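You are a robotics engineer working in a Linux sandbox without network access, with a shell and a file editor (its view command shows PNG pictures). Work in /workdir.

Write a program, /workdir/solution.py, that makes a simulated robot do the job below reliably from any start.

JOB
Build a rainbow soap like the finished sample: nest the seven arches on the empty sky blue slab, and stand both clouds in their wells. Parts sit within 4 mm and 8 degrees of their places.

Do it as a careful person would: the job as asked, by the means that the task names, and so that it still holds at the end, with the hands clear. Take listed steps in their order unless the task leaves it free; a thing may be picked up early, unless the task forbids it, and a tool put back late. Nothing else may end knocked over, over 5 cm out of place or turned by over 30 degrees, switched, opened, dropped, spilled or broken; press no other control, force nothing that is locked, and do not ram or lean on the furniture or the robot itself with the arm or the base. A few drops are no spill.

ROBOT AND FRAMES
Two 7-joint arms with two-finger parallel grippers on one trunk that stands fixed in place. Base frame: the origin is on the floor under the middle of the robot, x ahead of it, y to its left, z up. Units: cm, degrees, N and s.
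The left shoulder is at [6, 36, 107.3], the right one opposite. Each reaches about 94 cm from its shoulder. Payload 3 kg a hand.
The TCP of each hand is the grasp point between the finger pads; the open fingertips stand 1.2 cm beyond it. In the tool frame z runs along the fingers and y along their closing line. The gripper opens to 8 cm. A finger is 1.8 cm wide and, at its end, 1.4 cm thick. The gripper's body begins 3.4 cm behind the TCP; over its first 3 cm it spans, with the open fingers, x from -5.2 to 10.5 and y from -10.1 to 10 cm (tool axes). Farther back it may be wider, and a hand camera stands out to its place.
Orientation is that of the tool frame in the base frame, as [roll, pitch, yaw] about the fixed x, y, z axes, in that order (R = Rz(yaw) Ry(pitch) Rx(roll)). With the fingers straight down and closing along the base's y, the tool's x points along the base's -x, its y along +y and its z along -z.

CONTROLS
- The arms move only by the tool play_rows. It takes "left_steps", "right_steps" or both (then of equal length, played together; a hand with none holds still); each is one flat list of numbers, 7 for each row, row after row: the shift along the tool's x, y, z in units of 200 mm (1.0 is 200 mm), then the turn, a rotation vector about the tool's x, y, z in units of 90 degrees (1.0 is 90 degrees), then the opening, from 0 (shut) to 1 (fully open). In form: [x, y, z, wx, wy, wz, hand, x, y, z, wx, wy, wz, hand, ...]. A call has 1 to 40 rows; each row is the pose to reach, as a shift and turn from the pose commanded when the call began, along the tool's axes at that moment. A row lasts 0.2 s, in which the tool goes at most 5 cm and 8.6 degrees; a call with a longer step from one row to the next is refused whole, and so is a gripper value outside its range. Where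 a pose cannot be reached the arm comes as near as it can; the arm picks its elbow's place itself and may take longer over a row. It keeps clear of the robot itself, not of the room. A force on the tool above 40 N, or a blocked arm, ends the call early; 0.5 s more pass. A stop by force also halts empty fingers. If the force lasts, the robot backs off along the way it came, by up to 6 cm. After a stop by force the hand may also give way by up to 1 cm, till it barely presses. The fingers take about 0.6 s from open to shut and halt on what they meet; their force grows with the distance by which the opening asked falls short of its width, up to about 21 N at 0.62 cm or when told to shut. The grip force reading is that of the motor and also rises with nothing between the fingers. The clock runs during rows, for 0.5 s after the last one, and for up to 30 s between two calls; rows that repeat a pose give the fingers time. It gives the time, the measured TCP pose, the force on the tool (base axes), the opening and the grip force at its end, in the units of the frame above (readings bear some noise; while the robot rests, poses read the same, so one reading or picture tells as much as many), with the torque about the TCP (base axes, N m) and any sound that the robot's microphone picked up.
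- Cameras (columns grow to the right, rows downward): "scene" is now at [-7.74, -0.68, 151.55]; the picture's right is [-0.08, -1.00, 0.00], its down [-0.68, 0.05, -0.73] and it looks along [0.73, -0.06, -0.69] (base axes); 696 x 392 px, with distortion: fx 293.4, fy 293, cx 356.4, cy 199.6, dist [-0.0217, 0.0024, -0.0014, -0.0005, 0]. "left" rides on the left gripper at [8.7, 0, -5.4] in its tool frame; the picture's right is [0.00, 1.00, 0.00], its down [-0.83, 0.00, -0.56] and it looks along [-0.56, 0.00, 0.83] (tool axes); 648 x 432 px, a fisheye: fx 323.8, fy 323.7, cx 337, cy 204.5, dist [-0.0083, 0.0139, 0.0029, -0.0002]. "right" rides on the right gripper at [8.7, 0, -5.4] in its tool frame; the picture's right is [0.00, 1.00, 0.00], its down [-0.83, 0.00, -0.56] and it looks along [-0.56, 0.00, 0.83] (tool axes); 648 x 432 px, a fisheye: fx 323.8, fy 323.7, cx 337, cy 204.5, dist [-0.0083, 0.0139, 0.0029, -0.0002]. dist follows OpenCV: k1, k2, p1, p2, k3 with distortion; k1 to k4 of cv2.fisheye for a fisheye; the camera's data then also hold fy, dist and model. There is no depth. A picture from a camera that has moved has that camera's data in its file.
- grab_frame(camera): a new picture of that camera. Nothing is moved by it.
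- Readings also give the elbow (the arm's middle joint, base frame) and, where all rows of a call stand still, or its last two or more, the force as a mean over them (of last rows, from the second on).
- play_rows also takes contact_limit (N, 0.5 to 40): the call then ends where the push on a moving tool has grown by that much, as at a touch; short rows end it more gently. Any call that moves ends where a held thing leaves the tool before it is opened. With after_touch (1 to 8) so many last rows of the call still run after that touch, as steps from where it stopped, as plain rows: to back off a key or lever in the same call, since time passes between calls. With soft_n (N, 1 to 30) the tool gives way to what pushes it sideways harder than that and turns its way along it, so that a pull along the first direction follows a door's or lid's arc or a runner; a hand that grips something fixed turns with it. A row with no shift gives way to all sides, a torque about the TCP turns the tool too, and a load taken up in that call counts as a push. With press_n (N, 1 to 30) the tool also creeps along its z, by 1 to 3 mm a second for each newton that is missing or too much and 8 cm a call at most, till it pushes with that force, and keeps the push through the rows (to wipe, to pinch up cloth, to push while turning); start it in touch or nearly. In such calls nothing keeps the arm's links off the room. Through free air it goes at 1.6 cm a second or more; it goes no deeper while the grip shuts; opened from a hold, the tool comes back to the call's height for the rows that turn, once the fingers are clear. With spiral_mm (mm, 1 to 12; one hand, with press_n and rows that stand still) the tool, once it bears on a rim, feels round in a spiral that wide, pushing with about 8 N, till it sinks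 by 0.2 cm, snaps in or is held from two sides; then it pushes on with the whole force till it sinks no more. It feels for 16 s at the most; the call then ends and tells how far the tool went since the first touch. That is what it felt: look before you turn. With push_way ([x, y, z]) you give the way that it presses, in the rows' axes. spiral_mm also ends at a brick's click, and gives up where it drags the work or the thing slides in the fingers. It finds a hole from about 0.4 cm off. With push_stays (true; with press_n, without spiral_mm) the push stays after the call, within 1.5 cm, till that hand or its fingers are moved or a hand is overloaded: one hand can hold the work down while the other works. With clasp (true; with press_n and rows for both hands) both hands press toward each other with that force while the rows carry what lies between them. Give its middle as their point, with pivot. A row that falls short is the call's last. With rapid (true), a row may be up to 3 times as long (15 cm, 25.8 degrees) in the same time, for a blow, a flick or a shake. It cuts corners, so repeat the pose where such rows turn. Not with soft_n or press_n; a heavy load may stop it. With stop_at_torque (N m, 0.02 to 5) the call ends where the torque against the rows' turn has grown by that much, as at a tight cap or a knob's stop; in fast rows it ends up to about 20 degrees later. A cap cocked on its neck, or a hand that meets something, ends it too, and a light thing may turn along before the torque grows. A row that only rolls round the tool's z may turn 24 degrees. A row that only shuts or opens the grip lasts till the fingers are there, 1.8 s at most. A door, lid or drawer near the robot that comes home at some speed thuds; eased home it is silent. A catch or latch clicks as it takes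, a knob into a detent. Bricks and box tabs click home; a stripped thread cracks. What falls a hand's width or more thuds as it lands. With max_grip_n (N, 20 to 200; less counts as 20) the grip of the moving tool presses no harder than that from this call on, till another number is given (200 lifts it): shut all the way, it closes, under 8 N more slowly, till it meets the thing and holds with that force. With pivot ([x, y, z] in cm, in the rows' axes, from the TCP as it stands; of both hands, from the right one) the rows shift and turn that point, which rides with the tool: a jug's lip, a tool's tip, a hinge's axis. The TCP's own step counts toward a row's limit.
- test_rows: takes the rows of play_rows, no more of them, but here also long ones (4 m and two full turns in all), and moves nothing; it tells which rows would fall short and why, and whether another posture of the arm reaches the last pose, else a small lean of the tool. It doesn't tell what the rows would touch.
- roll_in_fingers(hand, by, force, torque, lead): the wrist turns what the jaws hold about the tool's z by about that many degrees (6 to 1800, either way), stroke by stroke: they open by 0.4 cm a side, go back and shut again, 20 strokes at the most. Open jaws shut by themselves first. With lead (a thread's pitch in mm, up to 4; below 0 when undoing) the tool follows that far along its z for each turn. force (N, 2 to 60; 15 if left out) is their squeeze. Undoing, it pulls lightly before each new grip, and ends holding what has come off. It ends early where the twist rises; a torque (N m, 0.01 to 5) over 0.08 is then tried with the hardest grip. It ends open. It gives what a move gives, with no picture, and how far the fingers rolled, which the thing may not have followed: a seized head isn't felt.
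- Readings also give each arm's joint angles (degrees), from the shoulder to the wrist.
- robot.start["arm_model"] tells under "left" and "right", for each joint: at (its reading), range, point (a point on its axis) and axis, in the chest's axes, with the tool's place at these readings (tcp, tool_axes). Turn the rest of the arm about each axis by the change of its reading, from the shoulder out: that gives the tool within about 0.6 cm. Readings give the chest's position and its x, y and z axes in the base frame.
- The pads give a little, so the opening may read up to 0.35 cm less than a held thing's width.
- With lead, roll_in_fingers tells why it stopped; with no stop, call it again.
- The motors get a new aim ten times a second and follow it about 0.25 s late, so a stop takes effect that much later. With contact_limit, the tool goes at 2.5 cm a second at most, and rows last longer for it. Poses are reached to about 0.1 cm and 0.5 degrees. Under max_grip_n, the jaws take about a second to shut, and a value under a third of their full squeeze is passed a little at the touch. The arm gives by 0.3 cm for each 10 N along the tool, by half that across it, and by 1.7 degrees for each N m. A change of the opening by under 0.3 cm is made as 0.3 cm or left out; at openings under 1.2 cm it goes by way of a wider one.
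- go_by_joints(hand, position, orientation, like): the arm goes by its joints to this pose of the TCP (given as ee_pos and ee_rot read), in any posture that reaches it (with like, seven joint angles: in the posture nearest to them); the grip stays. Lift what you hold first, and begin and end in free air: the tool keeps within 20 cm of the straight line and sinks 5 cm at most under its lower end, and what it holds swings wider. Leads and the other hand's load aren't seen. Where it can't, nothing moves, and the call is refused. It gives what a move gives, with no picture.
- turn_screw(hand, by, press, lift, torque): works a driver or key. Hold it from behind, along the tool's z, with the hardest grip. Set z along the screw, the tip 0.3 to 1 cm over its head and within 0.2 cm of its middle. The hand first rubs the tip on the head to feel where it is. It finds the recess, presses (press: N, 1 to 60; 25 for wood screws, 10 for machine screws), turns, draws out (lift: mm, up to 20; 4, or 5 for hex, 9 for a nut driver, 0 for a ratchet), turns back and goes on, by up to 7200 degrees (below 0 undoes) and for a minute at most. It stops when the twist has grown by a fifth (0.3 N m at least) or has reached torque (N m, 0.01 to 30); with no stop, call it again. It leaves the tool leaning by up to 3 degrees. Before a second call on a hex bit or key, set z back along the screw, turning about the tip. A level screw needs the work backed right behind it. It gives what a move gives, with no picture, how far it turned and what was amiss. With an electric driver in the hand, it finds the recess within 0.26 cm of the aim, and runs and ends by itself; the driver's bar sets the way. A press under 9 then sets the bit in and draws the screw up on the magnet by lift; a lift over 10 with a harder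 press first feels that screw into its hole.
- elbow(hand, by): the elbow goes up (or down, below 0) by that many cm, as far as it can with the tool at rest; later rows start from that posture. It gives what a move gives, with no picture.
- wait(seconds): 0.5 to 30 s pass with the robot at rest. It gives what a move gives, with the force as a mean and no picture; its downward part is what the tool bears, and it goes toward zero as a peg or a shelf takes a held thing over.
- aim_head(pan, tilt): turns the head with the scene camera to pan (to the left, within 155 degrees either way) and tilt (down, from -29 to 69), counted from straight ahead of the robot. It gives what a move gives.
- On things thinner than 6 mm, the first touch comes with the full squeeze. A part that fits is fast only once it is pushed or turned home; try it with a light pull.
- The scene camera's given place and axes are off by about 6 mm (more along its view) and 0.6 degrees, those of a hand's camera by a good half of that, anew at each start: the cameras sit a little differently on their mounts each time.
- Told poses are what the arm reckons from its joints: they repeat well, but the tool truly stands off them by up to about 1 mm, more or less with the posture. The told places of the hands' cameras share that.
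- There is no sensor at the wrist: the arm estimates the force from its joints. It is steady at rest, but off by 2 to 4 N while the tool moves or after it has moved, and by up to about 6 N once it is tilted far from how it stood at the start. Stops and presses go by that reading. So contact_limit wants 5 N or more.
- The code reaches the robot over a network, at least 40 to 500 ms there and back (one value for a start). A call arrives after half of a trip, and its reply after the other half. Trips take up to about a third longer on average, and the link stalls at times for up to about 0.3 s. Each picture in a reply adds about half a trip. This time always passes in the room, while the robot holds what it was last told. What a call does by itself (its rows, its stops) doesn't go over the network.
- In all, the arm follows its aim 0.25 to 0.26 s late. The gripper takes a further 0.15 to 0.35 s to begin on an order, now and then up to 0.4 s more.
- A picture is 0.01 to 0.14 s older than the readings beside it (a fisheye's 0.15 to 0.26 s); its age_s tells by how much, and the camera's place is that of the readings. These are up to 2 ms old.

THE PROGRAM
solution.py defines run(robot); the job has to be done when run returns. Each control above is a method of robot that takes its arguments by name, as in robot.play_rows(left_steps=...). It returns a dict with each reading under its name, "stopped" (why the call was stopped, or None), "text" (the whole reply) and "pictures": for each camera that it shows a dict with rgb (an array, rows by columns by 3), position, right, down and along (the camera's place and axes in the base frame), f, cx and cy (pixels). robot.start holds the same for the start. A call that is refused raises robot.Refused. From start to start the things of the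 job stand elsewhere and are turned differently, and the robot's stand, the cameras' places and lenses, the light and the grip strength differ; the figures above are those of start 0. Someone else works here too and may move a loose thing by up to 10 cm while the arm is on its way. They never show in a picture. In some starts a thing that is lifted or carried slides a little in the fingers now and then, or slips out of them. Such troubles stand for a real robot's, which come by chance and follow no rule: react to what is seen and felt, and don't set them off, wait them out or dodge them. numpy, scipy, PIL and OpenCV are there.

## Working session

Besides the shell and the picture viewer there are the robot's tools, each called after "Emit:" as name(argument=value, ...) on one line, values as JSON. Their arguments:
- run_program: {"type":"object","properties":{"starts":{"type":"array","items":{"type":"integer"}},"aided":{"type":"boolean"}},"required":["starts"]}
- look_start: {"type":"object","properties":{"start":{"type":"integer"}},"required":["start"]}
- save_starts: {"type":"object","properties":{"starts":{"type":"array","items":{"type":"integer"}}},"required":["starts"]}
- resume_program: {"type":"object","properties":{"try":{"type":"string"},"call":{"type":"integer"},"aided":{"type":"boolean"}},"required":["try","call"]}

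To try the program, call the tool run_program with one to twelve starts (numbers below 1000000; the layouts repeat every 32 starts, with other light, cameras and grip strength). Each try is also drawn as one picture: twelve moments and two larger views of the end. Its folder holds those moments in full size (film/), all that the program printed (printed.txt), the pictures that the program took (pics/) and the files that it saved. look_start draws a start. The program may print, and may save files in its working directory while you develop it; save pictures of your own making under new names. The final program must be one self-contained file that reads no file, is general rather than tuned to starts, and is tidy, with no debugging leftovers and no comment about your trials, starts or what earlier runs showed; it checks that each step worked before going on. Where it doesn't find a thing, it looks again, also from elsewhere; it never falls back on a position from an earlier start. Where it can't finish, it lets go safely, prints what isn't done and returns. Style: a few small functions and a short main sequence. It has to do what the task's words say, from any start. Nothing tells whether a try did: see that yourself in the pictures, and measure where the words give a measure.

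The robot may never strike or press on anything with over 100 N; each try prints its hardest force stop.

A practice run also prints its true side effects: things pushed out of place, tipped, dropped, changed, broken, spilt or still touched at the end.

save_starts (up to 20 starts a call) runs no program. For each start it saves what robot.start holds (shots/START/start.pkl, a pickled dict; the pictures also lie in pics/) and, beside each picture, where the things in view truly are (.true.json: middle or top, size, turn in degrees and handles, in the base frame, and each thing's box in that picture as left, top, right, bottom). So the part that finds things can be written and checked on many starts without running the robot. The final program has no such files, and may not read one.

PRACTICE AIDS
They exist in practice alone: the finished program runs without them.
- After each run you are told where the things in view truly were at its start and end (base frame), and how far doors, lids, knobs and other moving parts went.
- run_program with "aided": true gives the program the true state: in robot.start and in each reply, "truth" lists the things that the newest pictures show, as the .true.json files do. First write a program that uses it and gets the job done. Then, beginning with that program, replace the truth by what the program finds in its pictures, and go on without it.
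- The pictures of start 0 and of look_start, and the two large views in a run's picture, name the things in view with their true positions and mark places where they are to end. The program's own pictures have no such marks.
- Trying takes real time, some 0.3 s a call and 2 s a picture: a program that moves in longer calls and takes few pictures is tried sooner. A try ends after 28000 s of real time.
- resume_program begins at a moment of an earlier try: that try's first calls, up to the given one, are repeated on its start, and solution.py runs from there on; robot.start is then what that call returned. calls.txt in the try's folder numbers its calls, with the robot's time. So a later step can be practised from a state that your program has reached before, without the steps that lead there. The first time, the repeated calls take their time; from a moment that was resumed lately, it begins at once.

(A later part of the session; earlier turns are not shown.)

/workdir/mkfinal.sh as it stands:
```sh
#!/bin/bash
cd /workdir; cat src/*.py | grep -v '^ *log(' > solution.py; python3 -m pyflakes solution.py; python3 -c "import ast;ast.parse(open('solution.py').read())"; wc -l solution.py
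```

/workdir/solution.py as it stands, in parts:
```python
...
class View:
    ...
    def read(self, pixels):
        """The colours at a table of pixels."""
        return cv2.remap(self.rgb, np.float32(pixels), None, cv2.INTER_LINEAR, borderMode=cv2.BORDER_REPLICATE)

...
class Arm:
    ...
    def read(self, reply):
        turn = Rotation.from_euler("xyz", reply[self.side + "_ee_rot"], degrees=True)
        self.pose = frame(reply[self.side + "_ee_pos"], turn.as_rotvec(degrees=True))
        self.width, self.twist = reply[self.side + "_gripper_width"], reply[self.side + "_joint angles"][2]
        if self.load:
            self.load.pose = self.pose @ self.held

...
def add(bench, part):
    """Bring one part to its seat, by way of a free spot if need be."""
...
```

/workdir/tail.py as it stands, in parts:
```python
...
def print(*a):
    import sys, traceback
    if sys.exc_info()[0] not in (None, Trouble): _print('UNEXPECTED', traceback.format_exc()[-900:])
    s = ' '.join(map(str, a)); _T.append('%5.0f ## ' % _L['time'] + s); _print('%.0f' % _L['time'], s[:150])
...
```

```bash
cd /workdir && ./mkfinal.sh 2>&1 | tail -1; awk 'length>120{print FILENAME": "FNR": "length}' solution.py; grep -n 'log(' solution.py | grep -v np.log; python3 - <<'E'
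import ast,re,collections
src=open('/workdir/solution.py').read(); t=ast.parse(src)
names=collections.Counter(re.findall(r'[A-Za-z_]\w*',src))
defs=set()
for n in ast.walk(t):
    if isinstance(n,(ast.FunctionDef,ast.ClassDef)): defs.add(n.name)
    if isinstance(n,ast.Name) and isinstance(n.ctx,ast.Store): defs.add(n.id)
    if isinstance(n,ast.Attribute) and isinstance(n.ctx,ast.Store): defs.add(n.attr)
    if isinstance(n,ast.alias): defs.add(n.asname or n.name)
print('once:',[d for d in defs if names[d]<2])
for f in ast.walk(t):
    if isinstance(f,ast.FunctionDef):
        st={n.id for n in ast.walk(f) if isinstance(n,ast.Name) and isinstance(n.ctx,ast.Store)}|{a.arg for a in f.args.args}
        ld={n.id for n in ast.walk(f) if isinstance(n,ast.Name) and isinstance(n.ctx,ast.Load)}
        u=st-ld-{'_','self'}
        if u: print(f.name,u)
print(sorted(((f.end_lineno-f.lineno+1,f.name) for f in ast.walk(t) if isinstance(f,ast.FunctionDef)),reverse=True)[:6])
E
sed -n '/# -* planning/,$p' solution.py
```

```text
1398 solution.py
once: ['run']
[(25, 'seat'), (25, 'search'), (24, 'prism'), (21, 'survey'), (20, '__init__'), (19, 'search')]
# ---------------------------------------------------------------- planning

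# A way to move a part: by which arm and grip, and which way round it is at the start and at the goal.
Route = namedtuple("Route", "risk arm grip start_facing goal_facing")
# A way to slide a thing: by which arm, the tool's pose on it, and how far the fingers go before it follows.
Stroke = namedtuple("Stroke", "risk arm tool opening play")
ROOMY, TIGHT = 2.4, 1.2                         # room round a part that is set down: wished for, and the least


def hand_at(tool, opening):
    return Thing("hand", None, hand_shape(opening), tool)


def risk(bench, arm, tool, opening, others, margin=0.6, clearance=0.1):
    """How near the hand comes to the end of its reach or to things; infinite if it is too near."""
    hand = hand_at(tool, opening)
    slack = min(arm.slack(tool), arm.slack(tool @ DRAWN_BACK))
    if slack < margin - bench.leeway or hand.points()[:, 2].min() < bench.table - 0.1:
        return np.inf
    gap = hand.gap(others)
    near = bench.clutter[norm(bench.clutter - tool[:3, 3], axis=1) < 14]
    clutter = hand.shape.distance(apply(inv(tool), near)).min(initial=1)
    if gap < clearance - bench.leeway:
        return np.inf
    return 3 * max(0, 0.6 - gap) + max(0, 0.3 - clutter) + 0.5 / max(slack, 0.1)


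def safest_facing(bench, arm, poses, grasp, opening, others, margin=0.6):
    """The risk of holding a part at all these poses, and the way round that makes it least."""
    risks = [max(risk(bench, arm, pose @ facing @ grasp, opening, others, margin) for pose in poses)
             for facing in FACINGS]
    return min(risks), FACINGS[np.argmin(risks)]


def seating(part, slab, arm):
    """The most tilted and the last pose of the part on its way in."""
    way = part.way_in(apply(inv(slab), arm.shoulder))
    return [slab @ way[1], slab @ way[-1]]


def holds(bench, start, grips, others):
    """The ways to get hold of a part at this pose, as routes that have no goal yet."""
    found = []
    for arm, grip in product(bench.arms, grips):
        taking, facing = safest_facing(bench, arm, [start], grip.pose, grip.width + SPARE, others)
        found.append(Route(taking + grip.cost, arm, grip, facing, None))
    return [route for route in found if route.risk < np.inf]


def routes(bench, part, beginnings, goal=None):
    """Those holds that also let the part be set down at a goal, or else in its seat; the best first."""
    found, others = [], bench.others(part)
    for route in beginnings:
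        arm, grip = route.arm, route.grip
        goals = seating(part, bench.slab.pose, arm) if goal is None else [goal]
        leaving, facing = safest_facing(bench, arm, goals, grip.tilt @ grip.pose, grip.width + LET_GO, others)
        found.append(route._replace(risk=route.risk + leaving, goal_facing=facing))
    return sorted((route for route in found if route.risk < np.inf), key=lambda route: route.risk)


def routes_to_seat(bench, part, start):
    return routes(bench, part, holds(bench, start, part.seating_grips, bench.others(part)))


def room_round(bench, part, pose, others):
    """How much room the part has all round as it comes down to this pose."""
    if bench.room_at(part.at(pose).points()) < 1.5:
        return 0
    return min(part.at(raised(pose, height)).gap(others) for height in (0, 2.5))


def free_spots(bench, part, avoid=()):
    """Spots of bare table with room for the part; first those in easy reach, far from clutter and edge."""
    cells = bench.room[::5, ::5] > 3.5
    spots, others = GRID[::5, ::5][cells] + bench.table * Z, [*bench.others(part), *avoid]
    near, far = np.sort([norm(spots - arm.shoulder, axis=1) for arm in bench.arms], 0)
    remote = np.maximum(far, 70) + 2 * np.maximum(near, 80) + 0.3 * norm(spots - part.middle(), axis=1)
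    cramped = (2 * np.maximum(0, 14 - bench.headroom) + 1.5 * np.maximum(0, 11 - bench.room))[::5, ::5][cells]
    spots = [spot for spot in spots[np.argsort(remote + cramped)] if not any(other.covers(spot) for other in others)]
    for (least, most), spot, yaw in product(((ROOMY, 9), (TIGHT, ROOMY)), spots, (90, 0, 45, 135)):
        if least < room_round(bench, part, frame(spot, yaw * Z), others) <= most:
            yield frame(spot, yaw * Z)


def choose(part, ways):
    """The best route, or the next ones once it has been tried twice."""
    return ways[part.tries // 2 % len(ways)]


def shifts(bench, part, avoid):
    """Goals on the table, with a route to each: upright, or else lying so that the next grip rights the part."""
    others, spots = bench.others(part), list(islice(free_spots(bench, part, avoid), 160))
    beginnings = holds(bench, part.pose, part.grips, others)
    for goal in free_spots(bench, part, avoid) if beginnings and part.upright() else spots:
        ways = routes(bench, part, beginnings, goal)
        if ways and (avoid or routes_to_seat(bench, part, goal)):
            yield goal, choose(part, ways)
    for goal in [spot @ facing @ part.on_face for spot, facing in product(spots[:60], FACINGS) if not part.upright()]:
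        ways = routes(bench, part, beginnings, goal) if room_round(bench, part, goal, [*others, *avoid]) > ROOMY else []
        next_holds = holds(bench, goal, part.grips, others) if ways else []
        if any(routes(bench, part, next_holds, spot) for spot in spots[:12]):
            yield goal, choose(part, ways)


def hands_at_seat(bench, part, slab, others, margin=0.6):
    """The hand as it would stand in each safe way to seat the part, were the slab at this pose."""
    for grip, arm in product(part.seating_grips, bench.arms):
        opening = grip.width + LET_GO
        value, facing = safest_facing(bench, arm, seating(part, slab, arm), grip.pose, opening, others, margin)
        if value < np.inf:
            yield hand_at(slab @ part.seat @ facing @ grip.pose, opening)


def within_reach(bench, slab, margin):
    """Whether every part could be seated, were the slab at this pose, or a little nearer to the sample."""
    fixed = [thing.at(frame(0.4 * margin * way) @ thing.pose)
             for thing, way in product(bench.others(bench.slab, *bench.parts), (X, Y, -X, -Y))]
    soaps = [Thing("soap", None, soap_shape(*bench.parts[:count]), slab) for count in range(len(bench.parts))]
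    steps = list(zip(bench.parts, soaps))[::-1]
    return all(any(hands_at_seat(bench, part, slab, [soap, *fixed], margin)) for part, soap in steps)


def plan_pull(bench):
    """The shortest pull that brings all seats within reach and keeps the slab off the sample and the clutter."""
    slab, fixed = bench.slab, bench.others(bench.slab, *bench.parts)
    ways = [frame(turn=yaw * Z)[:3, 0] for yaw in (180, 200, 160, 220, 140)]
    for margin, length, way in product((1.8, 1), range(2, 21), ways):
        swept = [slab.at(frame(step * way) @ slab.pose) for step in range(1, length + 1)]
        clear = bench.room_at(swept[-1].points()) > 0.5 and min(thing.gap(fixed) for thing in swept) > 1
        if clear and within_reach(bench, swept[-1].pose, margin):
            stroke = safest_stroke(bench, slab, length * way, hooks(slab, way), fixed)
            if stroke:
                hands = [hand_at(thing.pose @ stroke.tool, stroke.opening) for thing in (slab, *swept)]
                return length * way, swept, hands
    return None


def plan_drag(bench, part, avoid):
    """The short slide that gives a hemmed-in part the most room."""
    def room(way):
        swept = [part.at(frame(share * way) @ part.pose) for share in (0.1, 0.3, 0.6, 1)]
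        gaps = [min(thing.gap(bench.others(part)), bench.room_at(thing.points()) - 0.5) for thing in swept]
        return gaps[-1] > 0, sum(gaps) + 2 * min(2.4, swept[-1].gap(avoid))

    return max((4 * frame(turn=yaw * Z)[:3, 0] for yaw in range(0, 360, 15)), key=room)


def hooks(slab, way):
    """Ways to put the fingertips into the slab's recess: spread along it, or else shut, in its leading end."""
    end = (RECESS[2] - 1.5) * np.sign(way @ slab.pose[:3, 0])
    for (x, yaw, opening), turn, lean in product(((0, 90, HOOK), (end, 0, 0)), (0, 180), LEANS):
        tips = pointing_down((x, RECESS[1], FLOOR + 0.08 + 0.9 * abs(np.sin(np.radians(lean)))), yaw + turn, lean)
        yield Stroke(abs(abs(lean) - 15) / 40 + 2 * (not opening), None, tips @ frame(-TIP * Z), opening, 0.7)


def presses(part):
    """Ways to press the shut fingertips lightly on the part's top."""
    points = part.points()
    top = points[points[:, 2] > points[:, 2].max() - 0.05]
    spot = (top.mean(0) if part.upright() else top[norm(top - top.mean(0), axis=1).argmin()]) - 0.3 * Z
    for yaw, lean in product(range(0, 360, 30), LEANS[::2]):
        tool = pointing_down(spot, yaw, lean) @ frame((-0.9 * np.sign(lean), 0, -TIP))
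        yield Stroke(abs(lean) / 40, None, inv(part.pose) @ tool, 0, 0)


def safest_stroke(bench, thing, way, strokes, others):
    """The stroke, with its arm, that is safest all along the way, if there is one."""
    found = []
    for stroke, arm in product(strokes, bench.arms):
        tools = (frame(share * way) @ thing.pose @ stroke.tool for share in (0, 0.5, 1))
        worst = max(risk(bench, arm, tool, stroke.opening, others) for tool in tools)
        found.append(stroke._replace(risk=stroke.risk + worst, arm=arm))
    return min((stroke for stroke in found if stroke.risk < np.inf), key=lambda stroke: stroke.risk, default=None)


# ---------------------------------------------------------------- handling

def approach(bench, arm, thing, grasp):
    """Measure the thing from above and again from just over it. Gives the pose from which to go down on it."""
    bench.travel(arm, thing.pose @ grasp)
    view = arm.look()
    locate(bench, thing, view)
    check_neighbours(bench, view, thing)
    if risk(bench, arm, thing.pose @ grasp, arm.opening, bench.others(thing), 0.3, -0.05) == np.inf:
        raise Trouble(f"the {thing.name} needs another grip")
    clearance = thing.points()[:, 2].max() + 1.2 - apply(thing.pose @ grasp, TIP * Z)[2]
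    arm.ease(bench.above(arm, thing.pose @ grasp), raised(thing.pose @ grasp, clearance))
    locate(bench, thing, arm.look(), 0.28)
    return raised(thing.pose @ grasp, clearance - 0.8)


def take(bench, part, route):
    """Pick the part up."""
    arm, grip = route.arm, route.grip
    part.pose, part.tries, part.misses = part.pose @ route.start_facing, part.tries + 1, part.misses + 1
    arm.grip(grip.width + SPARE)
    over = approach(bench, arm, part, grip.pose)
    arm.ease(over, part.pose @ grip.pose)
    arm.grip(0)
    if abs(arm.width - grip.width + 0.1) > 0.4:
        arm.grip(grip.width + SPARE)
        raise Trouble(f"the fingers missed the {part.name}")
    off = offset(grip.pose, inv(part.pose) @ arm.pose) * (1, 0, 1, 0, 1, 0)     # the pads square the rest up
    arm.load, arm.held, arm.hold, part.misses = part, inv(grip.pose @ frame(off[:3], off[3:])), grip, 0


def check_load(bench, arm, view):
    """Measure how far the part has slid in the fingers. A long slide must show clearly."""
    part, axes = arm.load, arm.pose[:3, :3]
    freedom = (0.5, 0.05, 0.5, 0.5, 0 if part.radius else 3, 0.5)
    quality, pose = best_of(fit(part, [view], bench.others(part), freedom, reaches, axes) for reaches in (FINE, COARSE))
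    slid = (pose - part.pose)[:3, 3] @ axes * (1, 0, 1)
    if quality > np.interp(norm(slid), (0, 1), (GOOD, SURE)):
        arm.held = frame(slid) @ arm.held
        part.pose = arm.pose @ arm.held


def seat(bench, arm, facing):
    """Set the held part into its seat, let go and see that it sits."""
    part, slab = arm.load, bench.slab

    def tool(pose):
        return slab.pose @ pose @ facing @ inv(arm.held)

    def look():
        view = arm.look()
        check_load(bench, arm, view)
        locate(bench, slab, view)
        return view

    bench.travel(arm, tool(part.seat))
    check_neighbours(bench, look(), part, slab)
    arm.ease(bench.above(arm, tool(part.seat)), tool(part.seat @ frame((0, 0 if part.radius else -0.3, 2.2))))
    look()
    path = [tool(pose) for pose in part.way_in(apply(inv(slab.pose), arm.shoulder))]
    arm.ease(path[0])
    arm.ease(*(pose for pose in path[1:] for _ in range(3)), step=0.3)
    arm.let_go()
    view = arm.look()
    locate(bench, slab, view, 0.28)
    if not seen_in_seat(bench, part, [view]):
        review(bench)


def seen_in_seat(bench, part, views):
    """Measure a part that was put into its seat, and tell whether it sits well."""
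    place, freedom = bench.slab.pose @ part.seat, (0.5, 0.5, 0.3, 2, 0 if part.radius else 2, 2)
    bench.mark(part, False)
    quality, pose = best_of(fit(part.at(place), views, bench.others(part), freedom, reaches, place[:3, :3])
                            for reaches in (FINE[1:], FINE, WIDE))
    bench.mark(part, True)
    part.pose = pose if quality > GOOD else None
    return part.sits(bench.slab)


def review(bench):
    """Look the soap over from three sides. The outermost arch can only sit well if those within it do."""
    placed, slab = bench.placed(), bench.slab
    if not placed:
        return
    views = bench.look_around(bench.free_arms(slab.middle())[-1], slab.middle())
    quality, slab.pose = best_of(fit(slab, views, bench.others(slab), LEVEL, reaches) for reaches in (WIDE, COARSE))
    if quality < GOOD:
        slab.lose()
        raise Trouble("the slab is not where it was")
    for part in placed[:len(RADII)][-1:] + placed[len(RADII):]:
        if not seen_in_seat(bench, part, views):
            bench.mark(part, False)
            part.lost_at = apply(slab.pose @ part.seat, part.shape.middle)
            raise Trouble(f"the {part.name} does not sit in its seat")


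def set_down(bench, arm, goal):
    """Lower the held part to a goal on the table, or till it touches just short of that, and let go."""
    bench.travel(arm, goal @ arm.hold.tilt @ inv(arm.held))
    check_load(bench, arm, arm.look())
    tool = goal @ arm.hold.tilt @ inv(arm.held)
    arm.ease(bench.above(arm, tool), raised(tool, 3))
    arm.move(*landing(tool), step=0.5, contact_limit=TOUCH)
    arm.load.pose = goal
    arm.let_go()


def put_aside(bench):
    """Empty the fingers, if they hold a part, onto a free spot."""
    for arm in [arm for arm in bench.arms if arm.load]:
        part, holding = arm.load, [Route(0, arm, arm.hold, None, None)]
        goals = (spot @ rest for spot in free_spots(bench, part) for rest in (frame(), part.on_face))
        goal = next((goal @ route.goal_facing for goal in goals for route in routes(bench, part, holding, goal)), None)
        if goal is None:
            raise Trouble(f"there is no free spot for the {part.name}")
        set_down(bench, arm, goal)


def shift(bench, part, avoid=()):
    """Move the part to a free spot. Tells whether there was a way to do that."""
    for goal, route in shifts(bench, part, avoid):
        take(bench, part, route)
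        set_down(bench, route.arm, goal @ route.goal_facing)
        return True
    return False


def shift_neighbour(bench, part, hands, avoid=()):
    """Shift another part that is in the way of one of these hands. Tells whether there was a way to do that."""
    in_the_way = {hand: [other for other in bench.loose(part) if hand.gap([other]) < 0.5] for hand in hands}
    hands = sorted(in_the_way, key=lambda hand: len(in_the_way[hand]))
    return any(shift(bench, other, [hand, *avoid]) for hand in hands[:3] for other in in_the_way[hand])


def slide(bench, thing, way, strokes):
    """Slide a thing over the table with the fingertips."""
    stroke = safest_stroke(bench, thing, way, strokes, bench.others(thing))
    if not stroke:
        raise Trouble(f"the fingers cannot get at the {thing.name}")
    arm, tool = stroke.arm, stroke.tool
    arm.grip(stroke.opening)
    over = approach(bench, arm, thing, tool)
    arm.ease(over, *landing(thing.pose @ tool))
    start, play = thing.pose, stroke.play * way / norm(way)
    thing.lose()
    arm.ease(frame(way + play) @ arm.aim, step=0.4)
    arm.ease(frame(-0.4 * play) @ arm.aim, raised(arm.aim, 4))
    view, stops = arm.look(), [thing.at(frame(share * way) @ start) for share in (1, 0.75, 0.5, 0.25, 0)]
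    quality, pose = best_of(fit(stop, [view], bench.others()) for stop in stops)
    if quality < convincing(thing):
        raise Trouble(f"the {thing.name} is not where it was slid to")
    thing.pose = pose


def make_way(bench, part, avoid=()):
    """Shift the part. If it is hemmed in, shift a neighbour, or else drag it clear."""
    hands = [hand_at(part.pose @ route.start_facing @ route.grip.pose, route.grip.width + SPARE)
             for route in holds(bench, part.pose, part.grips, bench.others(*bench.parts))]
    if part.misses >= MISSES or not (shift(bench, part, avoid) or shift_neighbour(bench, part, hands, avoid)):
        part.misses = 0
        slide(bench, part, plan_drag(bench, part, avoid), presses(part))


def pull_slab(bench, pull, swept, hands):
    """Clear the way, hook the fingertips into the recess and draw the empty slab nearer."""
    for _ in range(15):
        in_the_way = [part for part in bench.loose() if part.gap(swept) < (1 if part.tries else 2.2)]
        if not in_the_way and safest_stroke(bench, bench.slab, pull, hooks(bench.slab, pull), bench.others(bench.slab)):
            return slide(bench, bench.slab, pull, hooks(bench.slab, pull))
        nearest_to_hand = min(bench.loose(), key=lambda part: min(hand.gap([part]) for hand in hands))
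        make_way(bench, in_the_way[-1] if in_the_way else nearest_to_hand, [*swept, *hands])
    raise Trouble("the slab's way cannot be cleared")


def bring_within_reach(bench):
    """Pull the empty slab until the hands can get at all its seats, as far as that can be done."""
    for _ in range(3):
        plan = not bench.placed() and not within_reach(bench, bench.slab.pose, 1) and plan_pull(bench)
        if not plan:
            return
        pull_slab(bench, *plan)


def free_seat(bench, part):
    """Make sure that a hand can get at the part's seat, by shifting other parts or else with smaller margins."""
    for leeway in np.arange(0, 0.55, 0.1):
        bench.leeway = leeway
        hands = list(hands_at_seat(bench, part, bench.slab.pose, bench.others(*bench.parts)))
        for _ in bench.parts:
            if any(hands_at_seat(bench, part, bench.slab.pose, bench.others(part))):
                return
            if not shift_neighbour(bench, part, hands):
                break
    raise Trouble(f"no hand can get at the seat of the {part.name}")


def add(bench, part):
    """Bring one part to its seat, by way of a free spot if need be."""
    if part.pose is None:
        raise Trouble(f"the {part.name} was not found")
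    for _ in range(8):
        free_seat(bench, part)
        ways = routes_to_seat(bench, part, part.pose)
        if ways and part.misses < MISSES:
            route = choose(part, ways)
            take(bench, part, route)
            return seat(bench, route.arm, route.goal_facing)
        make_way(bench, part)
    raise Trouble(f"there is no way to bring the {part.name} to its seat")


def uncover(bench, part):
    """Shift the part that stands nearest to where a lost one was last, as it may hide it."""
    place = Thing("place", None, block(10, 10, 3), frame((*part.lost_at[:2], bench.table)))
    near = [other for other in bench.loose() if place.gap([other]) < 0]
    if near:
        make_way(bench, min(near, key=lambda other: norm(other.middle() - part.lost_at)), [place])


def clear_slab(bench):
    """Take off the slab whatever has fallen on it, unless it is the next part and fell into its seat."""
    def on_slab(part):
        return part.pose is not None and bench.slab.covers(part.points() * (1, 1, 0) + bench.table * Z).any()

    waiting = [part for part in bench.parts if not part.placed]
    for part in waiting[::-1]:
        if part.pose is None and part.lost_at is not None:
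            uncover(bench, part)
            raise Trouble(f"the {part.name} was not found")
        if part is waiting[0] and part.sits(bench.slab):
            bench.mark(part, True)
        elif on_slab(part):
            make_way(bench, part, [bench.slab])
            if on_slab(part):
                raise Trouble(f"the {part.name} still lies on the slab")


def build(bench):
    """Take stock, add whatever is still lacking, and look the result over."""
    bench.leeway = 0
    survey(bench)
    put_aside(bench)
    clear_slab(bench)
    review(bench)
    bring_within_reach(bench)
    for part in bench.parts:
        if not part.placed:
            add(bench, part)
    review(bench)


def leave(bench):
    """Put down what is still held, clear the hands and tell what is not done."""
    with suppress(Exception):
        put_aside(bench)
    for arm in bench.arms:
        with suppress(Exception):
            if arm.load:
                height = arm.load.points()[:, 2].min() - bench.table
                arm.move(raised(arm.aim, -height), step=0.5, contact_limit=TOUCH)
                arm.let_go()
            bench.park(arm)
    for part in bench.parts:
        if not part.placed:
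            print(f"Not done: the {part.name} is not in its place.")


def run(robot):
    bench = Bench(robot)
    for _ in range(ATTEMPTS):
        try:
            build(bench)
            break
        except Exception as trouble:
            print(f"Trouble: {trouble}.")
    leave(bench)
```

```bash
cd /workdir && cp solution.py solution_final2.py && rm -rf src_v4 && cp -r src src_v4 && md5sum solution.py
```

```text
b29a4fe3b61f09e7d4abfdb4cba7fb86  solution.py
```

Emit:
run_program(starts=[220,223,198,200,205,212,213,216,217,222])

```text
start 220: the program ran to its end; ended at 607 s after 247 calls; force stops 0; side effects: none; picture: runs/054_start220/film.png
truly, at the start (base frame, cm): sky blue soap slab middle [79.5, 2.3, 77.1], turned -85.0 degrees; purple soap arch middle [82.8, -18.2, 76.7], turned 138.0 degrees; blue soap arch middle [69.6, 12.2, 77.0], turned -87.0 degrees; teal soap arch middle [73.6, -16.1, 77.4], turned -1.0 degrees; green soap arch middle [63.3, 14.0, 77.7], turned -63.0 degrees; yellow soap arch middle [65.2, -17.5, 78.0], turned -131.0 degrees; orange soap arch middle [61.6, -1.2, 78.4], turned -92.0 degrees; red soap arch middle [65.0, 29.3, 78.7], turned -81.0 degrees; soap cloud middle [71.1, 3.1, 77.3], turned 8.0 degrees; soap cloud middle [70.4, -6.4, 77.3], turned -42.0 degrees; sample sign middle [71.9, 23.1, 77.1], turned -102.0 degrees; finished rainbow soap middle [79.6, 17.5, 79.4], turned -92.0 degrees; soap base cube middle [88.9, -11.0, 77.8], turned 5.0 degrees
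truly, at the end (base frame, cm): sky blue soap slab middle [75.7, 2.0, 77.1], turned -85.0 degrees; purple soap arch middle [76.9, 2.1, 78.1], turned 95.0 degrees; blue soap arch middle [76.9, 2.1, 78.4], turned -85.0 degrees; teal soap arch middle [76.9, 2.1, 78.8], turned 95.0 degrees; green soap arch middle [76.9, 2.2, 79.1], turned -85.0 degrees; yellow soap arch middle [76.9, 2.1, 79.4], turned -85.0 degrees; orange soap arch middle [76.9, 2.2, 79.8], turned -85.0 degrees; red soap arch middle [76.9, 2.2, 80.1], turned -85.0 degrees; soap cloud middle [73.2, 5.5, 78.7], turned -85.0 degrees; soap cloud middle [73.9, -1.8, 78.7], turned -84.0 degrees

start 223: the program ran to its end; ended at 1225 s after 448 calls; force stops 0; side effects: none; picture: runs/054_start223/film.png
truly, at the start (base frame, cm): sky blue soap slab middle [83.2, 8.1, 77.1], turned -173.0 degrees; purple soap arch middle [71.3, -6.6, 76.7], turned 52.0 degrees; blue soap arch middle [71.3, 5.2, 77.0], turned -87.0 degrees; teal soap arch middle [80.9, -18.3, 77.4], turned -83.0 degrees; green soap arch middle [65.5, 6.7, 77.7], turned -92.0 degrees; yellow soap arch middle [64.1, -18.6, 78.0], turned -11.0 degrees; orange soap arch middle [63.1, -6.9, 78.4], turned -92.0 degrees; red soap arch middle [77.1, 37.9, 78.7], turned -28.0 degrees; soap cloud middle [64.1, 13.3, 77.3], turned -161.0 degrees; soap cloud middle [77.1, -2.2, 77.3], turned -72.0 degrees; sample sign middle [68.5, 23.4, 77.1], turned -56.0 degrees; finished rainbow soap middle [80.0, 21.1, 79.4], turned -96.0 degrees; soap base cube middle [88.9, -11.0, 77.8], turned 5.0 degrees
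truly, at the end (base frame, cm): sky blue soap slab middle [74.0, 8.2, 77.1], turned -174.0 degrees; purple soap arch middle [74.2, 7.0, 78.1], turned -174.0 degrees; blue soap arch middle [74.1, 7.0, 78.4], turned 6.0 degrees; teal soap arch middle [74.2, 7.1, 78.8], turned -174.0 degrees; green soap arch middle [74.2, 7.0, 79.1], turned 6.0 degrees; yellow soap arch middle [74.2, 7.0, 79.4], turned 6.0 degrees; orange soap arch middle [74.2, 7.0, 79.8], turned 6.0 degrees; red soap arch middle [74.1, 7.0, 80.1], turned -174.0 degrees; soap cloud middle [70.2, 9.9, 78.7], turned -174.0 degrees; soap cloud middle [77.5, 10.7, 78.7], turned -174.0 degrees; sample sign middle [68.5, 23.4, 77.1], turned -56.0 degrees
Trouble: the blue arch slipped out of the fingers.
Trouble: the blue arch slipped out of the fingers.
Trouble: the blue arch slipped out of the fingers.
Trouble: the blue arch slipped out of the fingers.

start 198: the program ran to its end; ended at 749 s after 300 calls; force stops 0; side effects: none; picture: runs/054_start198/film.png
truly, at the start (base frame, cm): sky blue soap slab middle [78.5, -4.0, 77.1], turned 91.0 degrees; purple soap arch middle [68.5, -0.5, 76.7], turned -161.0 degrees; blue soap arch middle [72.5, 6.8, 77.0], turned -78.0 degrees; teal soap arch middle [74.5, -17.8, 77.4], turned 165.0 degrees; green soap arch middle [63.8, 6.7, 77.7], turned 10.0 degrees; yellow soap arch middle [64.3, -16.8, 78.0], turned -119.0 degrees; orange soap arch middle [63.0, -5.3, 78.4], turned -93.0 degrees; red soap arch middle [66.1, 22.8, 78.7], turned -84.0 degrees; soap cloud middle [69.9, -6.4, 77.3], turned -80.0 degrees; soap cloud middle [80.7, -19.3, 77.3], turned 64.0 degrees; sample sign middle [72.1, 17.5, 77.1], turned -93.0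 degrees; finished rainbow soap middle [79.5, 17.9, 79.4], turned -88.0 degrees; pouring jug middle [97.5, 32.0, 83.2], turned -155.0 degrees
truly, at the end (base frame, cm): sky blue soap slab middle [66.3, -8.4, 77.1], turned 91.0 degrees; purple soap arch middle [65.1, -8.4, 78.1], turned -89.0 degrees; blue soap arch middle [65.1, -8.4, 78.4], turned -89.0 degrees; teal soap arch middle [65.1, -8.4, 78.8], turned 91.0 degrees; green soap arch middle [65.1, -8.4, 79.1], turned 91.0 degrees; yellow soap arch middle [65.1, -8.4, 79.4], turned 91.0 degrees; orange soap arch middle [65.1, -8.4, 79.8], turned -89.0 degrees; red soap arch middle [65.1, -8.5, 80.1], turned -89.0 degrees; soap cloud middle [68.4, -12.0, 78.7], turned 91.0 degrees; soap cloud middle [68.4, -4.7, 78.7], turned -89.0 degrees
Trouble: the right hand was stopped on its way.

start 200: the program ran to its end; ended at 934 s after 361 calls; force stops 0; side effects: none; picture: runs/054_start200/film.png
truly, at the start (base frame, cm): sky blue soap slab middle [78.6, -10.2, 77.1], turned -180.0 degrees; purple soap arch middle [68.7, -22.4, 76.7], turned 47.0 degrees; blue soap arch middle [66.1, -4.3, 77.0], turned -105.0 degrees; teal soap arch middle [69.6, -30.6, 77.4], turned -133.0 degrees; green soap arch middle [61.1, 3.0, 77.7], turned 170.0 degrees; yellow soap arch middle [58.5, -30.5, 78.0], turned -83.0 degrees; orange soap arch middle [58.1, -16.9, 78.4], turned -101.0 degrees; red soap arch middle [63.6, 19.6, 78.7], turned -20.0 degrees; soap cloud middle [75.3, -20.5, 77.3], turned -121.0 degrees; soap cloud middle [67.6, -16.2, 77.3], turned 41.0 degrees; sample sign middle [68.0, 6.5, 77.1], turned -90.0 degrees; finished rainbow soap middle [75.1, 6.6, 79.4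], turned -92.0 degrees; pouring jug middle [92.5, 22.0, 83.2], turned -155.0 degrees
truly, at the end (base frame, cm): sky blue soap slab middle [73.4, -12.1, 77.1], turned 177.0 degrees; blue soap arch middle [73.3, -13.2, 78.4], turned -3.0 degrees; teal soap arch middle [73.4, -13.3, 78.8], turned -3.0 degrees; green soap arch middle [73.4, -13.3, 79.1], turned 177.0 degrees; yellow soap arch middle [73.4, -13.3, 79.4], turned 177.0 degrees; orange soap arch middle [73.4, -13.3, 79.8], turned 177.0 degrees; red soap arch middle [73.4, -13.3, 80.1], turned -3.0 degrees; soap cloud middle [69.8, -9.8, 78.7], turned 178.0 degrees; soap cloud middle [77.2, -10.2, 78.7], turned 177.0 degrees
Trouble: the cloud slipped out of the fingers.
Trouble: the purple arch slipped out of the fingers.
Trouble: the yellow arch slipped out of the fingers.
Trouble: the red arch slipped out of the fingers.

start 205: the program ran to its end; ended at 909 s after 364 calls; force stops 0; side effects: none; picture: runs/054_start205/film.png
truly, at the start (base frame, cm): sky blue soap slab middle [85.2, -8.7, 77.1], turned -87.0 degrees; purple soap arch middle [84.5, -28.0, 76.7], turned 35.0 degrees; blue soap arch middle [76.2, 1.1, 77.0], turned -90.0 degrees; teal soap arch middle [76.6, -25.8, 77.4], turned -133.0 degrees; green soap arch middle [68.7, 4.0, 77.7], turned -52.0 degrees; yellow soap arch middle [70.0, -27.5, 78.0], turned -86.0 degrees; orange soap arch middle [67.4, -13.1, 78.4], turned -83.0 degrees; red soap arch middle [70.4, 21.0, 78.7], turned -78.0 degrees; soap cloud middle [77.4, -13.9, 77.3], turned -117.0 degrees; soap cloud middle [74.2, -7.5, 77.3], turned 131.0 degrees; sample sign middle [77.2, 10.1, 77.1], turned -101.0 degrees; finished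 rainbow soap middle [84.8, 7.2, 79.4], turned -90.0 degrees; soap base cube middle [93.9, -21.0, 77.8], turned 5.0 degrees; soap base cube middle [95.0, -16.1, 77.8], turned -28.0 degrees; soap base cube middle [97.9, -20.3, 77.8], turned 33.0 degrees
truly, at the end (base frame, cm): sky blue soap slab middle [78.4, -9.2, 77.1], turned -89.0 degrees; purple soap arch middle [79.6, -9.2, 78.1], turned 91.0 degrees; blue soap arch middle [79.6, -9.2, 78.4], turned -88.0 degrees; teal soap arch middle [79.6, -9.2, 78.8], turned -89.0 degrees; green soap arch middle [79.7, -9.2, 79.1], turned -89.0 degrees; yellow soap arch middle [79.7, -9.2, 79.4], turned -89.0 degrees; orange soap arch middle [79.7, -9.2, 79.8], turned -89.0 degrees; red soap arch middle [79.7, -9.1, 80.1], turned -89.0 degrees; soap cloud middle [76.2, -5.5, 78.7], turned 91.0 degrees; soap cloud middle [76.4, -12.9, 78.7], turned 91.0 degrees
Trouble: the blue arch slipped out of the fingers.
Trouble: the teal arch slipped out of the fingers.
Trouble: the cloud slipped out of the fingers.

start 212: the program ran to its end; ended at 689 s after 275 calls; force stops 0; side effects: none; picture: runs/054_start212/film.png
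truly, at the start (base frame, cm): sky blue soap slab middle [79.7, -0.5, 77.1], turned -83.0 degrees; purple soap arch middle [83.5, -18.5, 76.7], turned 175.0 degrees; blue soap arch middle [74.1, 36.3, 77.0], turned -78.0 degrees; teal soap arch middle [76.9, -14.5, 77.4], turned -47.0 degrees; green soap arch middle [63.6, 7.3, 77.7], turned -99.0 degrees; yellow soap arch middle [65.0, -18.8, 78.0], turned -99.0 degrees; orange soap arch middle [67.5, -4.0, 78.4], turned -83.0 degrees; red soap arch middle [64.3, 20.6, 78.7], turned 88.0 degrees; soap cloud middle [72.7, 9.2, 77.3], turned 180.0 degrees; soap cloud middle [69.7, 13.4, 77.3], turned 140.0 degrees; sample sign middle [71.2, 24.3, 77.1], turned -64.0 degrees; finished rainbow soap middle [80.6, 22.8, 79.4], turned -90.0 degrees; soap base cube middle [88.9, -11.0, 77.8], turned 5.0 degrees; soap base cube middle [90.0, -6.1, 77.8], turned -28.0 degrees; soap base cube middle [92.9, -10.3, 77.8], turned 33.0 degrees; soap cube tub middle [94.5, -8.0, 78.2], turned 3.0 degrees
truly, at the end (base frame, cm): sky blue soap slab middle [76.3, 0.4, 77.1], turned -82.0 degrees; purple soap arch middle [77.6, 0.6, 78.1], turned 98.0 degrees; blue soap arch middle [77.5, 0.6, 78.4], turned -82.0 degrees; teal soap arch middle [77.5, 0.6, 78.8], turned 98.0 degrees; green soap arch middle [77.6, 0.6, 79.1], turned -82.0 degrees; yellow soap arch middle [77.6, 0.6, 79.4], turned -82.0 degrees; orange soap arch middle [77.5, 0.6, 79.8], turned -82.0 degrees; red soap arch middle [77.6, 0.6, 80.1], turned 98.0 degrees; soap cloud middle [73.7, 3.8, 78.7], turned 97.0 degrees; soap cloud middle [74.7, -3.6, 78.7], turned -82.0 degrees
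Trouble: the cloud is not where it was.

start 213: the program ran to its end; ended at 757 s after 291 calls; force stops 0; side effects: none; picture: runs/054_start213/film.png
truly, at the start (base frame, cm): sky blue soap slab middle [84.3, -1.6, 77.1], turned -88.0 degrees; purple soap arch middle [79.7, -21.9, 76.7], turned 52.0 degrees; blue soap arch middle [76.4, 1.3, 77.0], turned -71.0 degrees; teal soap arch middle [79.8, -13.7, 77.4], turned -112.0 degrees; green soap arch middle [71.1, 14.7, 77.7], turned -161.0 degrees; yellow soap arch middle [68.0, -21.6, 78.0], turned -86.0 degrees; orange soap arch middle [67.5, -2.9, 78.4], turned -115.0 degrees; red soap arch middle [71.2, 27.2, 78.7], turned 64.0 degrees; soap cloud middle [72.9, -20.8, 77.3], turned 73.0 degrees; soap cloud middle [73.6, -10.7, 77.3], turned 97.0 degrees; sample sign middle [78.0, 16.5, 77.1], turned -90.0 degrees; finished rainbow soap middle [84.2, 14.5, 79.4], turned -90.0 degrees
truly, at the end (base frame, cm): sky blue soap slab middle [75.0, -1.9, 77.1], turned -88.0 degrees; blue soap arch middle [76.2, -1.8, 78.4], turned 92.0 degrees; teal soap arch middle [76.2, -1.8, 78.8], turned -88.0 degrees; green soap arch middle [76.2, -1.8, 79.1], turned 92.0 degrees; yellow soap arch middle [76.2, -1.8, 79.4], turned -88.0 degrees; orange soap arch middle [76.2, -1.8, 79.8], turned -88.0 degrees; red soap arch middle [76.2, -1.9, 80.1], turned 92.0 degrees; soap cloud middle [72.7, 1.7, 78.7], turned 92.0 degrees; soap cloud middle [72.9, -5.6, 78.7], turned 92.0 degrees
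Trouble: the orange arch slipped out of the fingers.

start 216: the program ran to its end; ended at 527 s after 241 calls; force stops 0; side effects: none; picture: runs/054_start216/film.png
truly, at the start (base frame, cm): sky blue soap slab middle [79.1, 0.9, 77.1], turned -99.0 degrees; purple soap arch middle [75.3, -12.2, 76.7], turned 13.0 degrees; blue soap arch middle [61.8, 2.9, 77.0], turned 44.0 degrees; teal soap arch middle [70.5, 1.4, 77.4], turned -92.0 degrees; green soap arch middle [64.1, 15.2, 77.7], turned -130.0 degrees; yellow soap arch middle [61.6, -18.7, 78.0], turned -57.0 degrees; orange soap arch middle [63.2, -7.9, 78.4], turned -96.0 degrees; red soap arch middle [70.4, 33.7, 78.7], turned -15.0 degrees; soap cloud middle [70.5, 9.1, 77.3], turned 3.0 degrees; soap cloud middle [81.0, -18.1, 77.3], turned 125.0 degrees; sample sign middle [72.1, 23.2, 77.1], turned -81.0 degrees; finished rainbow soap middle [79.2, 19.5, 79.4], turned -90.0 degrees
truly, at the end (base frame, cm): sky blue soap slab middle [75.1, 1.5, 77.1], turned -98.0 degrees; purple soap arch middle [76.3, 1.3, 78.1], turned 82.0 degrees; blue soap arch middle [76.3, 1.3, 78.4], turned 82.0 degrees; teal soap arch middle [76.3, 1.3, 78.8], turned -98.0 degrees; green soap arch middle [76.3, 1.3, 79.1], turned -98.0 degrees; yellow soap arch middle [76.3, 1.3, 79.4], turned -98.0 degrees; orange soap arch middle [76.3, 1.3, 79.8], turned -98.0 degrees; red soap arch middle [76.3, 1.3, 80.1], turned -98.0 degrees; soap cloud middle [73.6, 5.4, 78.7], turned 82.0 degrees; soap cloud middle [72.4, -1.8, 78.7], turned 82.0 degrees

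start 217: the program ran to its end; ended at 750 s after 303 calls; force stops 0; side effects: none; picture: runs/054_start217/film.png
truly, at the start (base frame, cm): sky blue soap slab middle [85.3, -16.6, 77.1], turned -87.0 degrees; purple soap arch middle [83.2, -27.4, 76.7], turned -95.0 degrees; blue soap arch middle [77.2, -5.3, 77.0], turned 141.0 degrees; teal soap arch middle [83.8, -33.7, 77.4], turned -61.0 degrees; green soap arch middle [69.3, -5.1, 77.7], turned 111.0 degrees; yellow soap arch middle [69.1, -31.0, 78.0], turned -88.0 degrees; orange soap arch middle [68.4, -20.0, 78.4], turned 88.0 degrees; red soap arch middle [72.3, 6.3, 78.7], turned -87.0 degrees; soap cloud middle [77.1, -25.3, 77.3], turned -154.0 degrees; soap cloud middle [76.4, -20.0, 77.3], turned 70.0 degrees; sample sign middle [78.4, 4.0, 77.1], turned -89.0 degrees; finished rainbow soap middle [85.5, 4.5, 79.4], turned -88.0 degrees
truly, at the end (base frame, cm): sky blue soap slab middle [80.1, -16.8, 77.1], turned -86.0 degrees; purple soap arch middle [81.4, -16.7, 78.1], turned -86.0 degrees; blue soap arch middle [81.4, -16.7, 78.4], turned -86.0 degrees; teal soap arch middle [81.3, -16.7, 78.8], turned 94.0 degrees; green soap arch middle [81.3, -16.7, 79.1], turned -86.0 degrees; yellow soap arch middle [81.3, -16.7, 79.4], turned -86.0 degrees; orange soap arch middle [81.4, -16.7, 79.8], turned 94.0 degrees; red soap arch middle [81.4, -16.8, 80.1], turned -86.0 degrees; soap cloud middle [77.8, -13.3, 78.7], turned 94.0 degrees; soap cloud middle [78.3, -20.7, 78.7], turned 94.0 degrees
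Trouble: the yellow arch is not where it was.

start 222: the program ran to its end; ended at 496 s after 202 calls; force stops 0; side effects: none; picture: runs/054_start222/film.png
truly, at the start (base frame, cm): sky blue soap slab middle [78.2, 6.1, 77.1], turned -91.0 degrees; purple soap arch middle [80.1, -12.8, 76.7], turned -86.0 degrees; blue soap arch middle [60.3, 4.3, 77.0], turned 7.0 degrees; teal soap arch middle [80.1, -5.9, 77.4], turned 131.0 degrees; green soap arch middle [69.0, 14.4, 77.7], turned -104.0 degrees; yellow soap arch middle [66.6, -13.7, 78.0], turned 55.0 degrees; orange soap arch middle [66.2, 0.5, 78.4], turned -92.0 degrees; red soap arch middle [75.6, 38.3, 78.7], turned -125.0 degrees; soap cloud middle [72.7, -5.0, 77.3], turned -5.0 degrees; soap cloud middle [61.4, 18.0, 77.3], turned -69.0 degrees; sample sign middle [67.2, 25.7, 77.1], turned -65.0 degrees; finished rainbow soap middle [79.2, 24.5, 79.4], turned -90.0 degrees; soap base cube middle [88.9, -6.0, 77.8], turned 5.0 degrees
truly, at the end (base frame, cm): sky blue soap slab middle [77.1, 6.8, 77.1], turned -92.0 degrees; purple soap arch middle [78.3, 6.8, 78.1], turned 87.0 degrees; blue soap arch middle [78.3, 6.9, 78.4], turned -93.0 degrees; teal soap arch middle [78.3, 6.9, 78.8], turned 88.0 degrees; green soap arch middle [78.2, 6.8, 79.1], turned -92.0 degrees; yellow soap arch middle [78.3, 6.8, 79.4], turned -93.0 degrees; orange soap arch middle [78.3, 6.8, 79.8], turned -93.0 degrees; red soap arch middle [78.3, 6.8, 80.1], turned 88.0 degrees; soap cloud middle [75.1, 10.6, 78.7], turned 87.0 degrees; soap cloud middle [74.8, 3.3, 78.7], turned 88.0 degrees; sample sign middle [67.3, 25.8, 77.1], turned -65.0 degrees
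```

```bash
cd /workdir; ls runs/054_start200 runs/054_start200/film; ls runs/054_start200/pics | tail -4
```

```text
runs/054_start200:
calls.txt
film
film.png
pics
printed.txt
solution.py

runs/054_start200/film:
00_0s.png
01_59s.png
02_98s.png
03_128s.png
04_163s.png
05_228s.png
06_317s.png
07_402s.png
08_499s.png
09_614s.png
10_769s.png
11_934s.png
400_right.json
400_right.png
403_right.json
403_right.png
```

View /workdir/runs/054_start200/film.png

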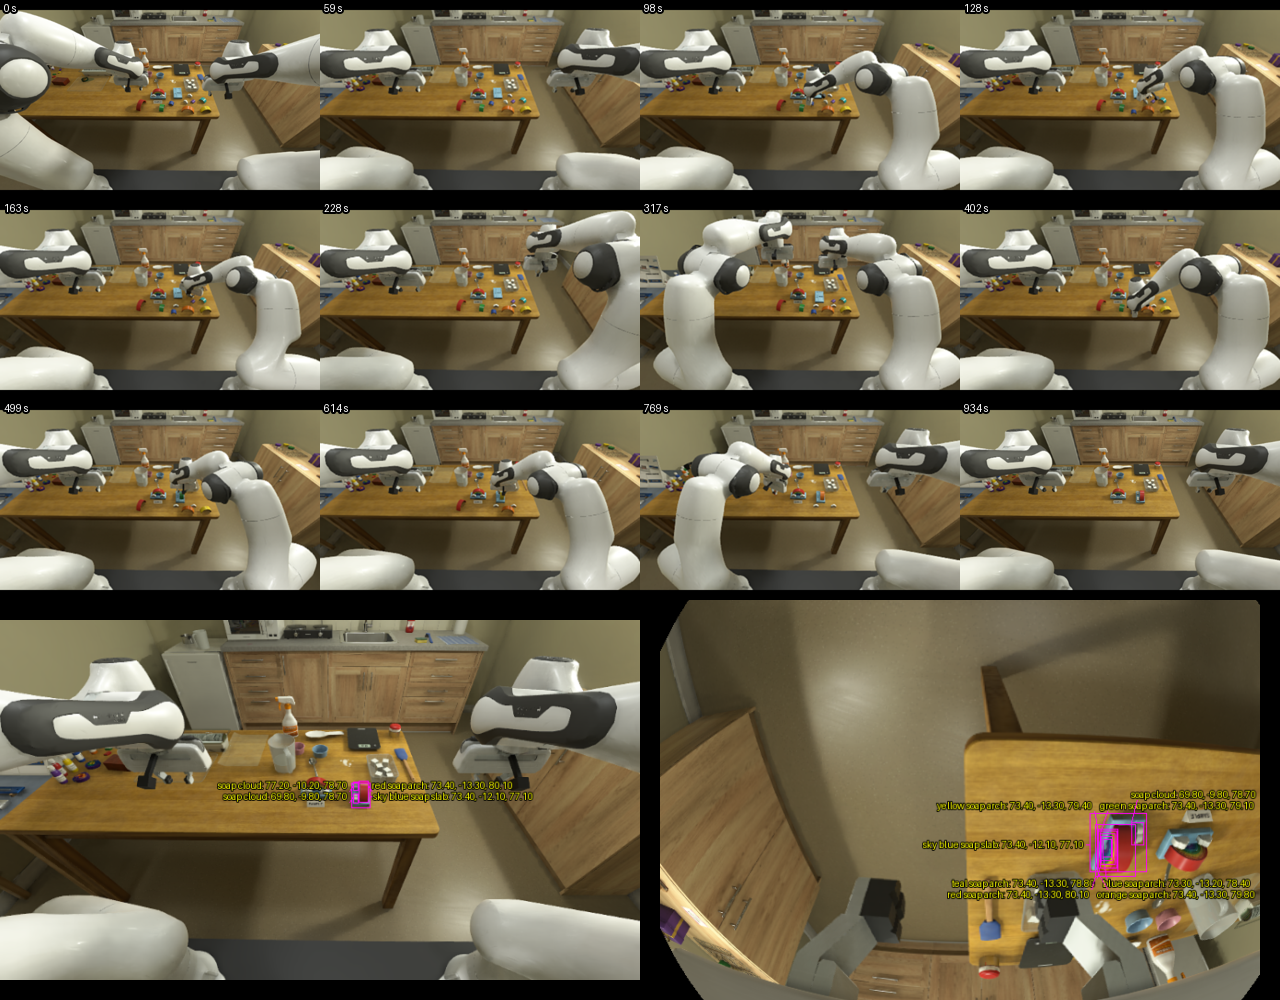

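```bash
cd /workdir && cat > endpics.py <<'E'
import sys,glob,cv2,numpy as np
rows=[]
for run in sys.argv[1:]:
    fs=sorted(glob.glob(f'/workdir/runs/{run}/pics/*.png'),key=lambda f:int(f.split('/')[-1].split('_')[0]))[-3:]
    ims=[cv2.imread(f)[0:300,120:540] for f in fs]
    cv2.putText(ims[0],run,(5,20),0,.6,(255,255,255),2); rows.append(np.hstack(ims))
cv2.imwrite('/workdir/v/a.png',np.vstack(rows))
E
python3 endpics.py 054_start200 054_start213
cat > chk.py <<'E'
import numpy as np,sys
Z=[78.1,78.4,78.8,79.1,79.4,79.8,80.1]
def chk(n,slab,arches,clouds):
    c,a=np.array(slab[:2]),np.radians(slab[2]); R=np.array([[np.cos(a),-np.sin(a)],[np.sin(a),np.cos(a)]])
    loc=lambda p:R.T@(np.array(p[:2])-c); turn=lambda p:abs((p[2]-slab[2]+90)%180-90)
    d=[np.linalg.norm(loc(p)-(0,1.19)) for p in arches]+[np.linalg.norm(loc(p)-(3.7*np.sign(loc(p)[0]),-2.17)) for p in clouds]
    print(n,'worst %.1f mm, %d deg'%(10*max(d),max(map(turn,arches+clouds))),'both wells',loc(clouds[0])[0]*loc(clouds[1])[0]<0)
if __name__=='__main__':
    chk(220,(75.7,2.0,-85),[(76.9,2.1,95),(76.9,2.2,-85)],[(73.2,5.5,-85),(73.9,-1.8,-84)])
    chk(223,(74.0,8.2,-174),[(74.2,7.0,6),(74.1,7.0,6),(74.2,7.1,6)],[(70.2,9.9,-174),(77.5,10.7,-174)])
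    chk(198,(66.3,-8.4,91),[(65.1,-8.4,91),(65.1,-8.5,-89)],[(68.4,-12.0,91),(68.4,-4.7,-89)])
    chk(200,(73.4,-12.1,177),[(73.3,-13.2,-3),(73.4,-13.3,177)],[(69.8,-9.8,178),(77.2,-10.2,177)])
    chk(205,(78.4,-9.2,-89),[(79.6,-9.2,-88),(79.7,-9.2,-89),(79.7,-9.1,-89)],[(76.2,-5.5,91),(76.4,-12.9,91)])
    chk(212,(76.3,0.4,-82),[(77.6,.6,98),(77.5,.6,98)],[(73.7,3.8,97),(74.7,-3.6,-82)])
    chk(213,(75.0,-1.9,-88),[(76.2,-1.8,92),(76.2,-1.9,92)],[(72.7,1.7,92),(72.9,-5.6,92)])
    chk(216,(75.1,1.5,-98),[(76.3,1.3,82)],[(73.6,5.4,82),(72.4,-1.8,82)])
    chk(217,(80.1,-16.8,-86),[(81.4,-16.7,-86),(81.3,-16.7,94),(81.4,-16.8,-86)],[(77.8,-13.3,94),(78.3,-20.7,94)])
    chk(222,(77.1,6.8,-92),[(78.3,6.8,87),(78.3,6.9,-93),(78.2,6.8,-92)],[(75.1,10.6,87),(74.8,3.3,88)])
E
python3 chk.py
```

```text
220 worst 1.0 mm, 1 deg both wells True
223 worst 1.3 mm, 0 deg both wells True
198 worst 1.5 mm, 0 deg both wells True
200 worst 1.0 mm, 1 deg both wells True
205 worst 1.4 mm, 1 deg both wells True
212 worst 1.3 mm, 1 deg both wells True
213 worst 1.0 mm, 0 deg both wells True
216 worst 1.5 mm, 0 deg both wells True
217 worst 1.4 mm, 0 deg both wells True
222 worst 1.4 mm, 1 deg both wells True
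```

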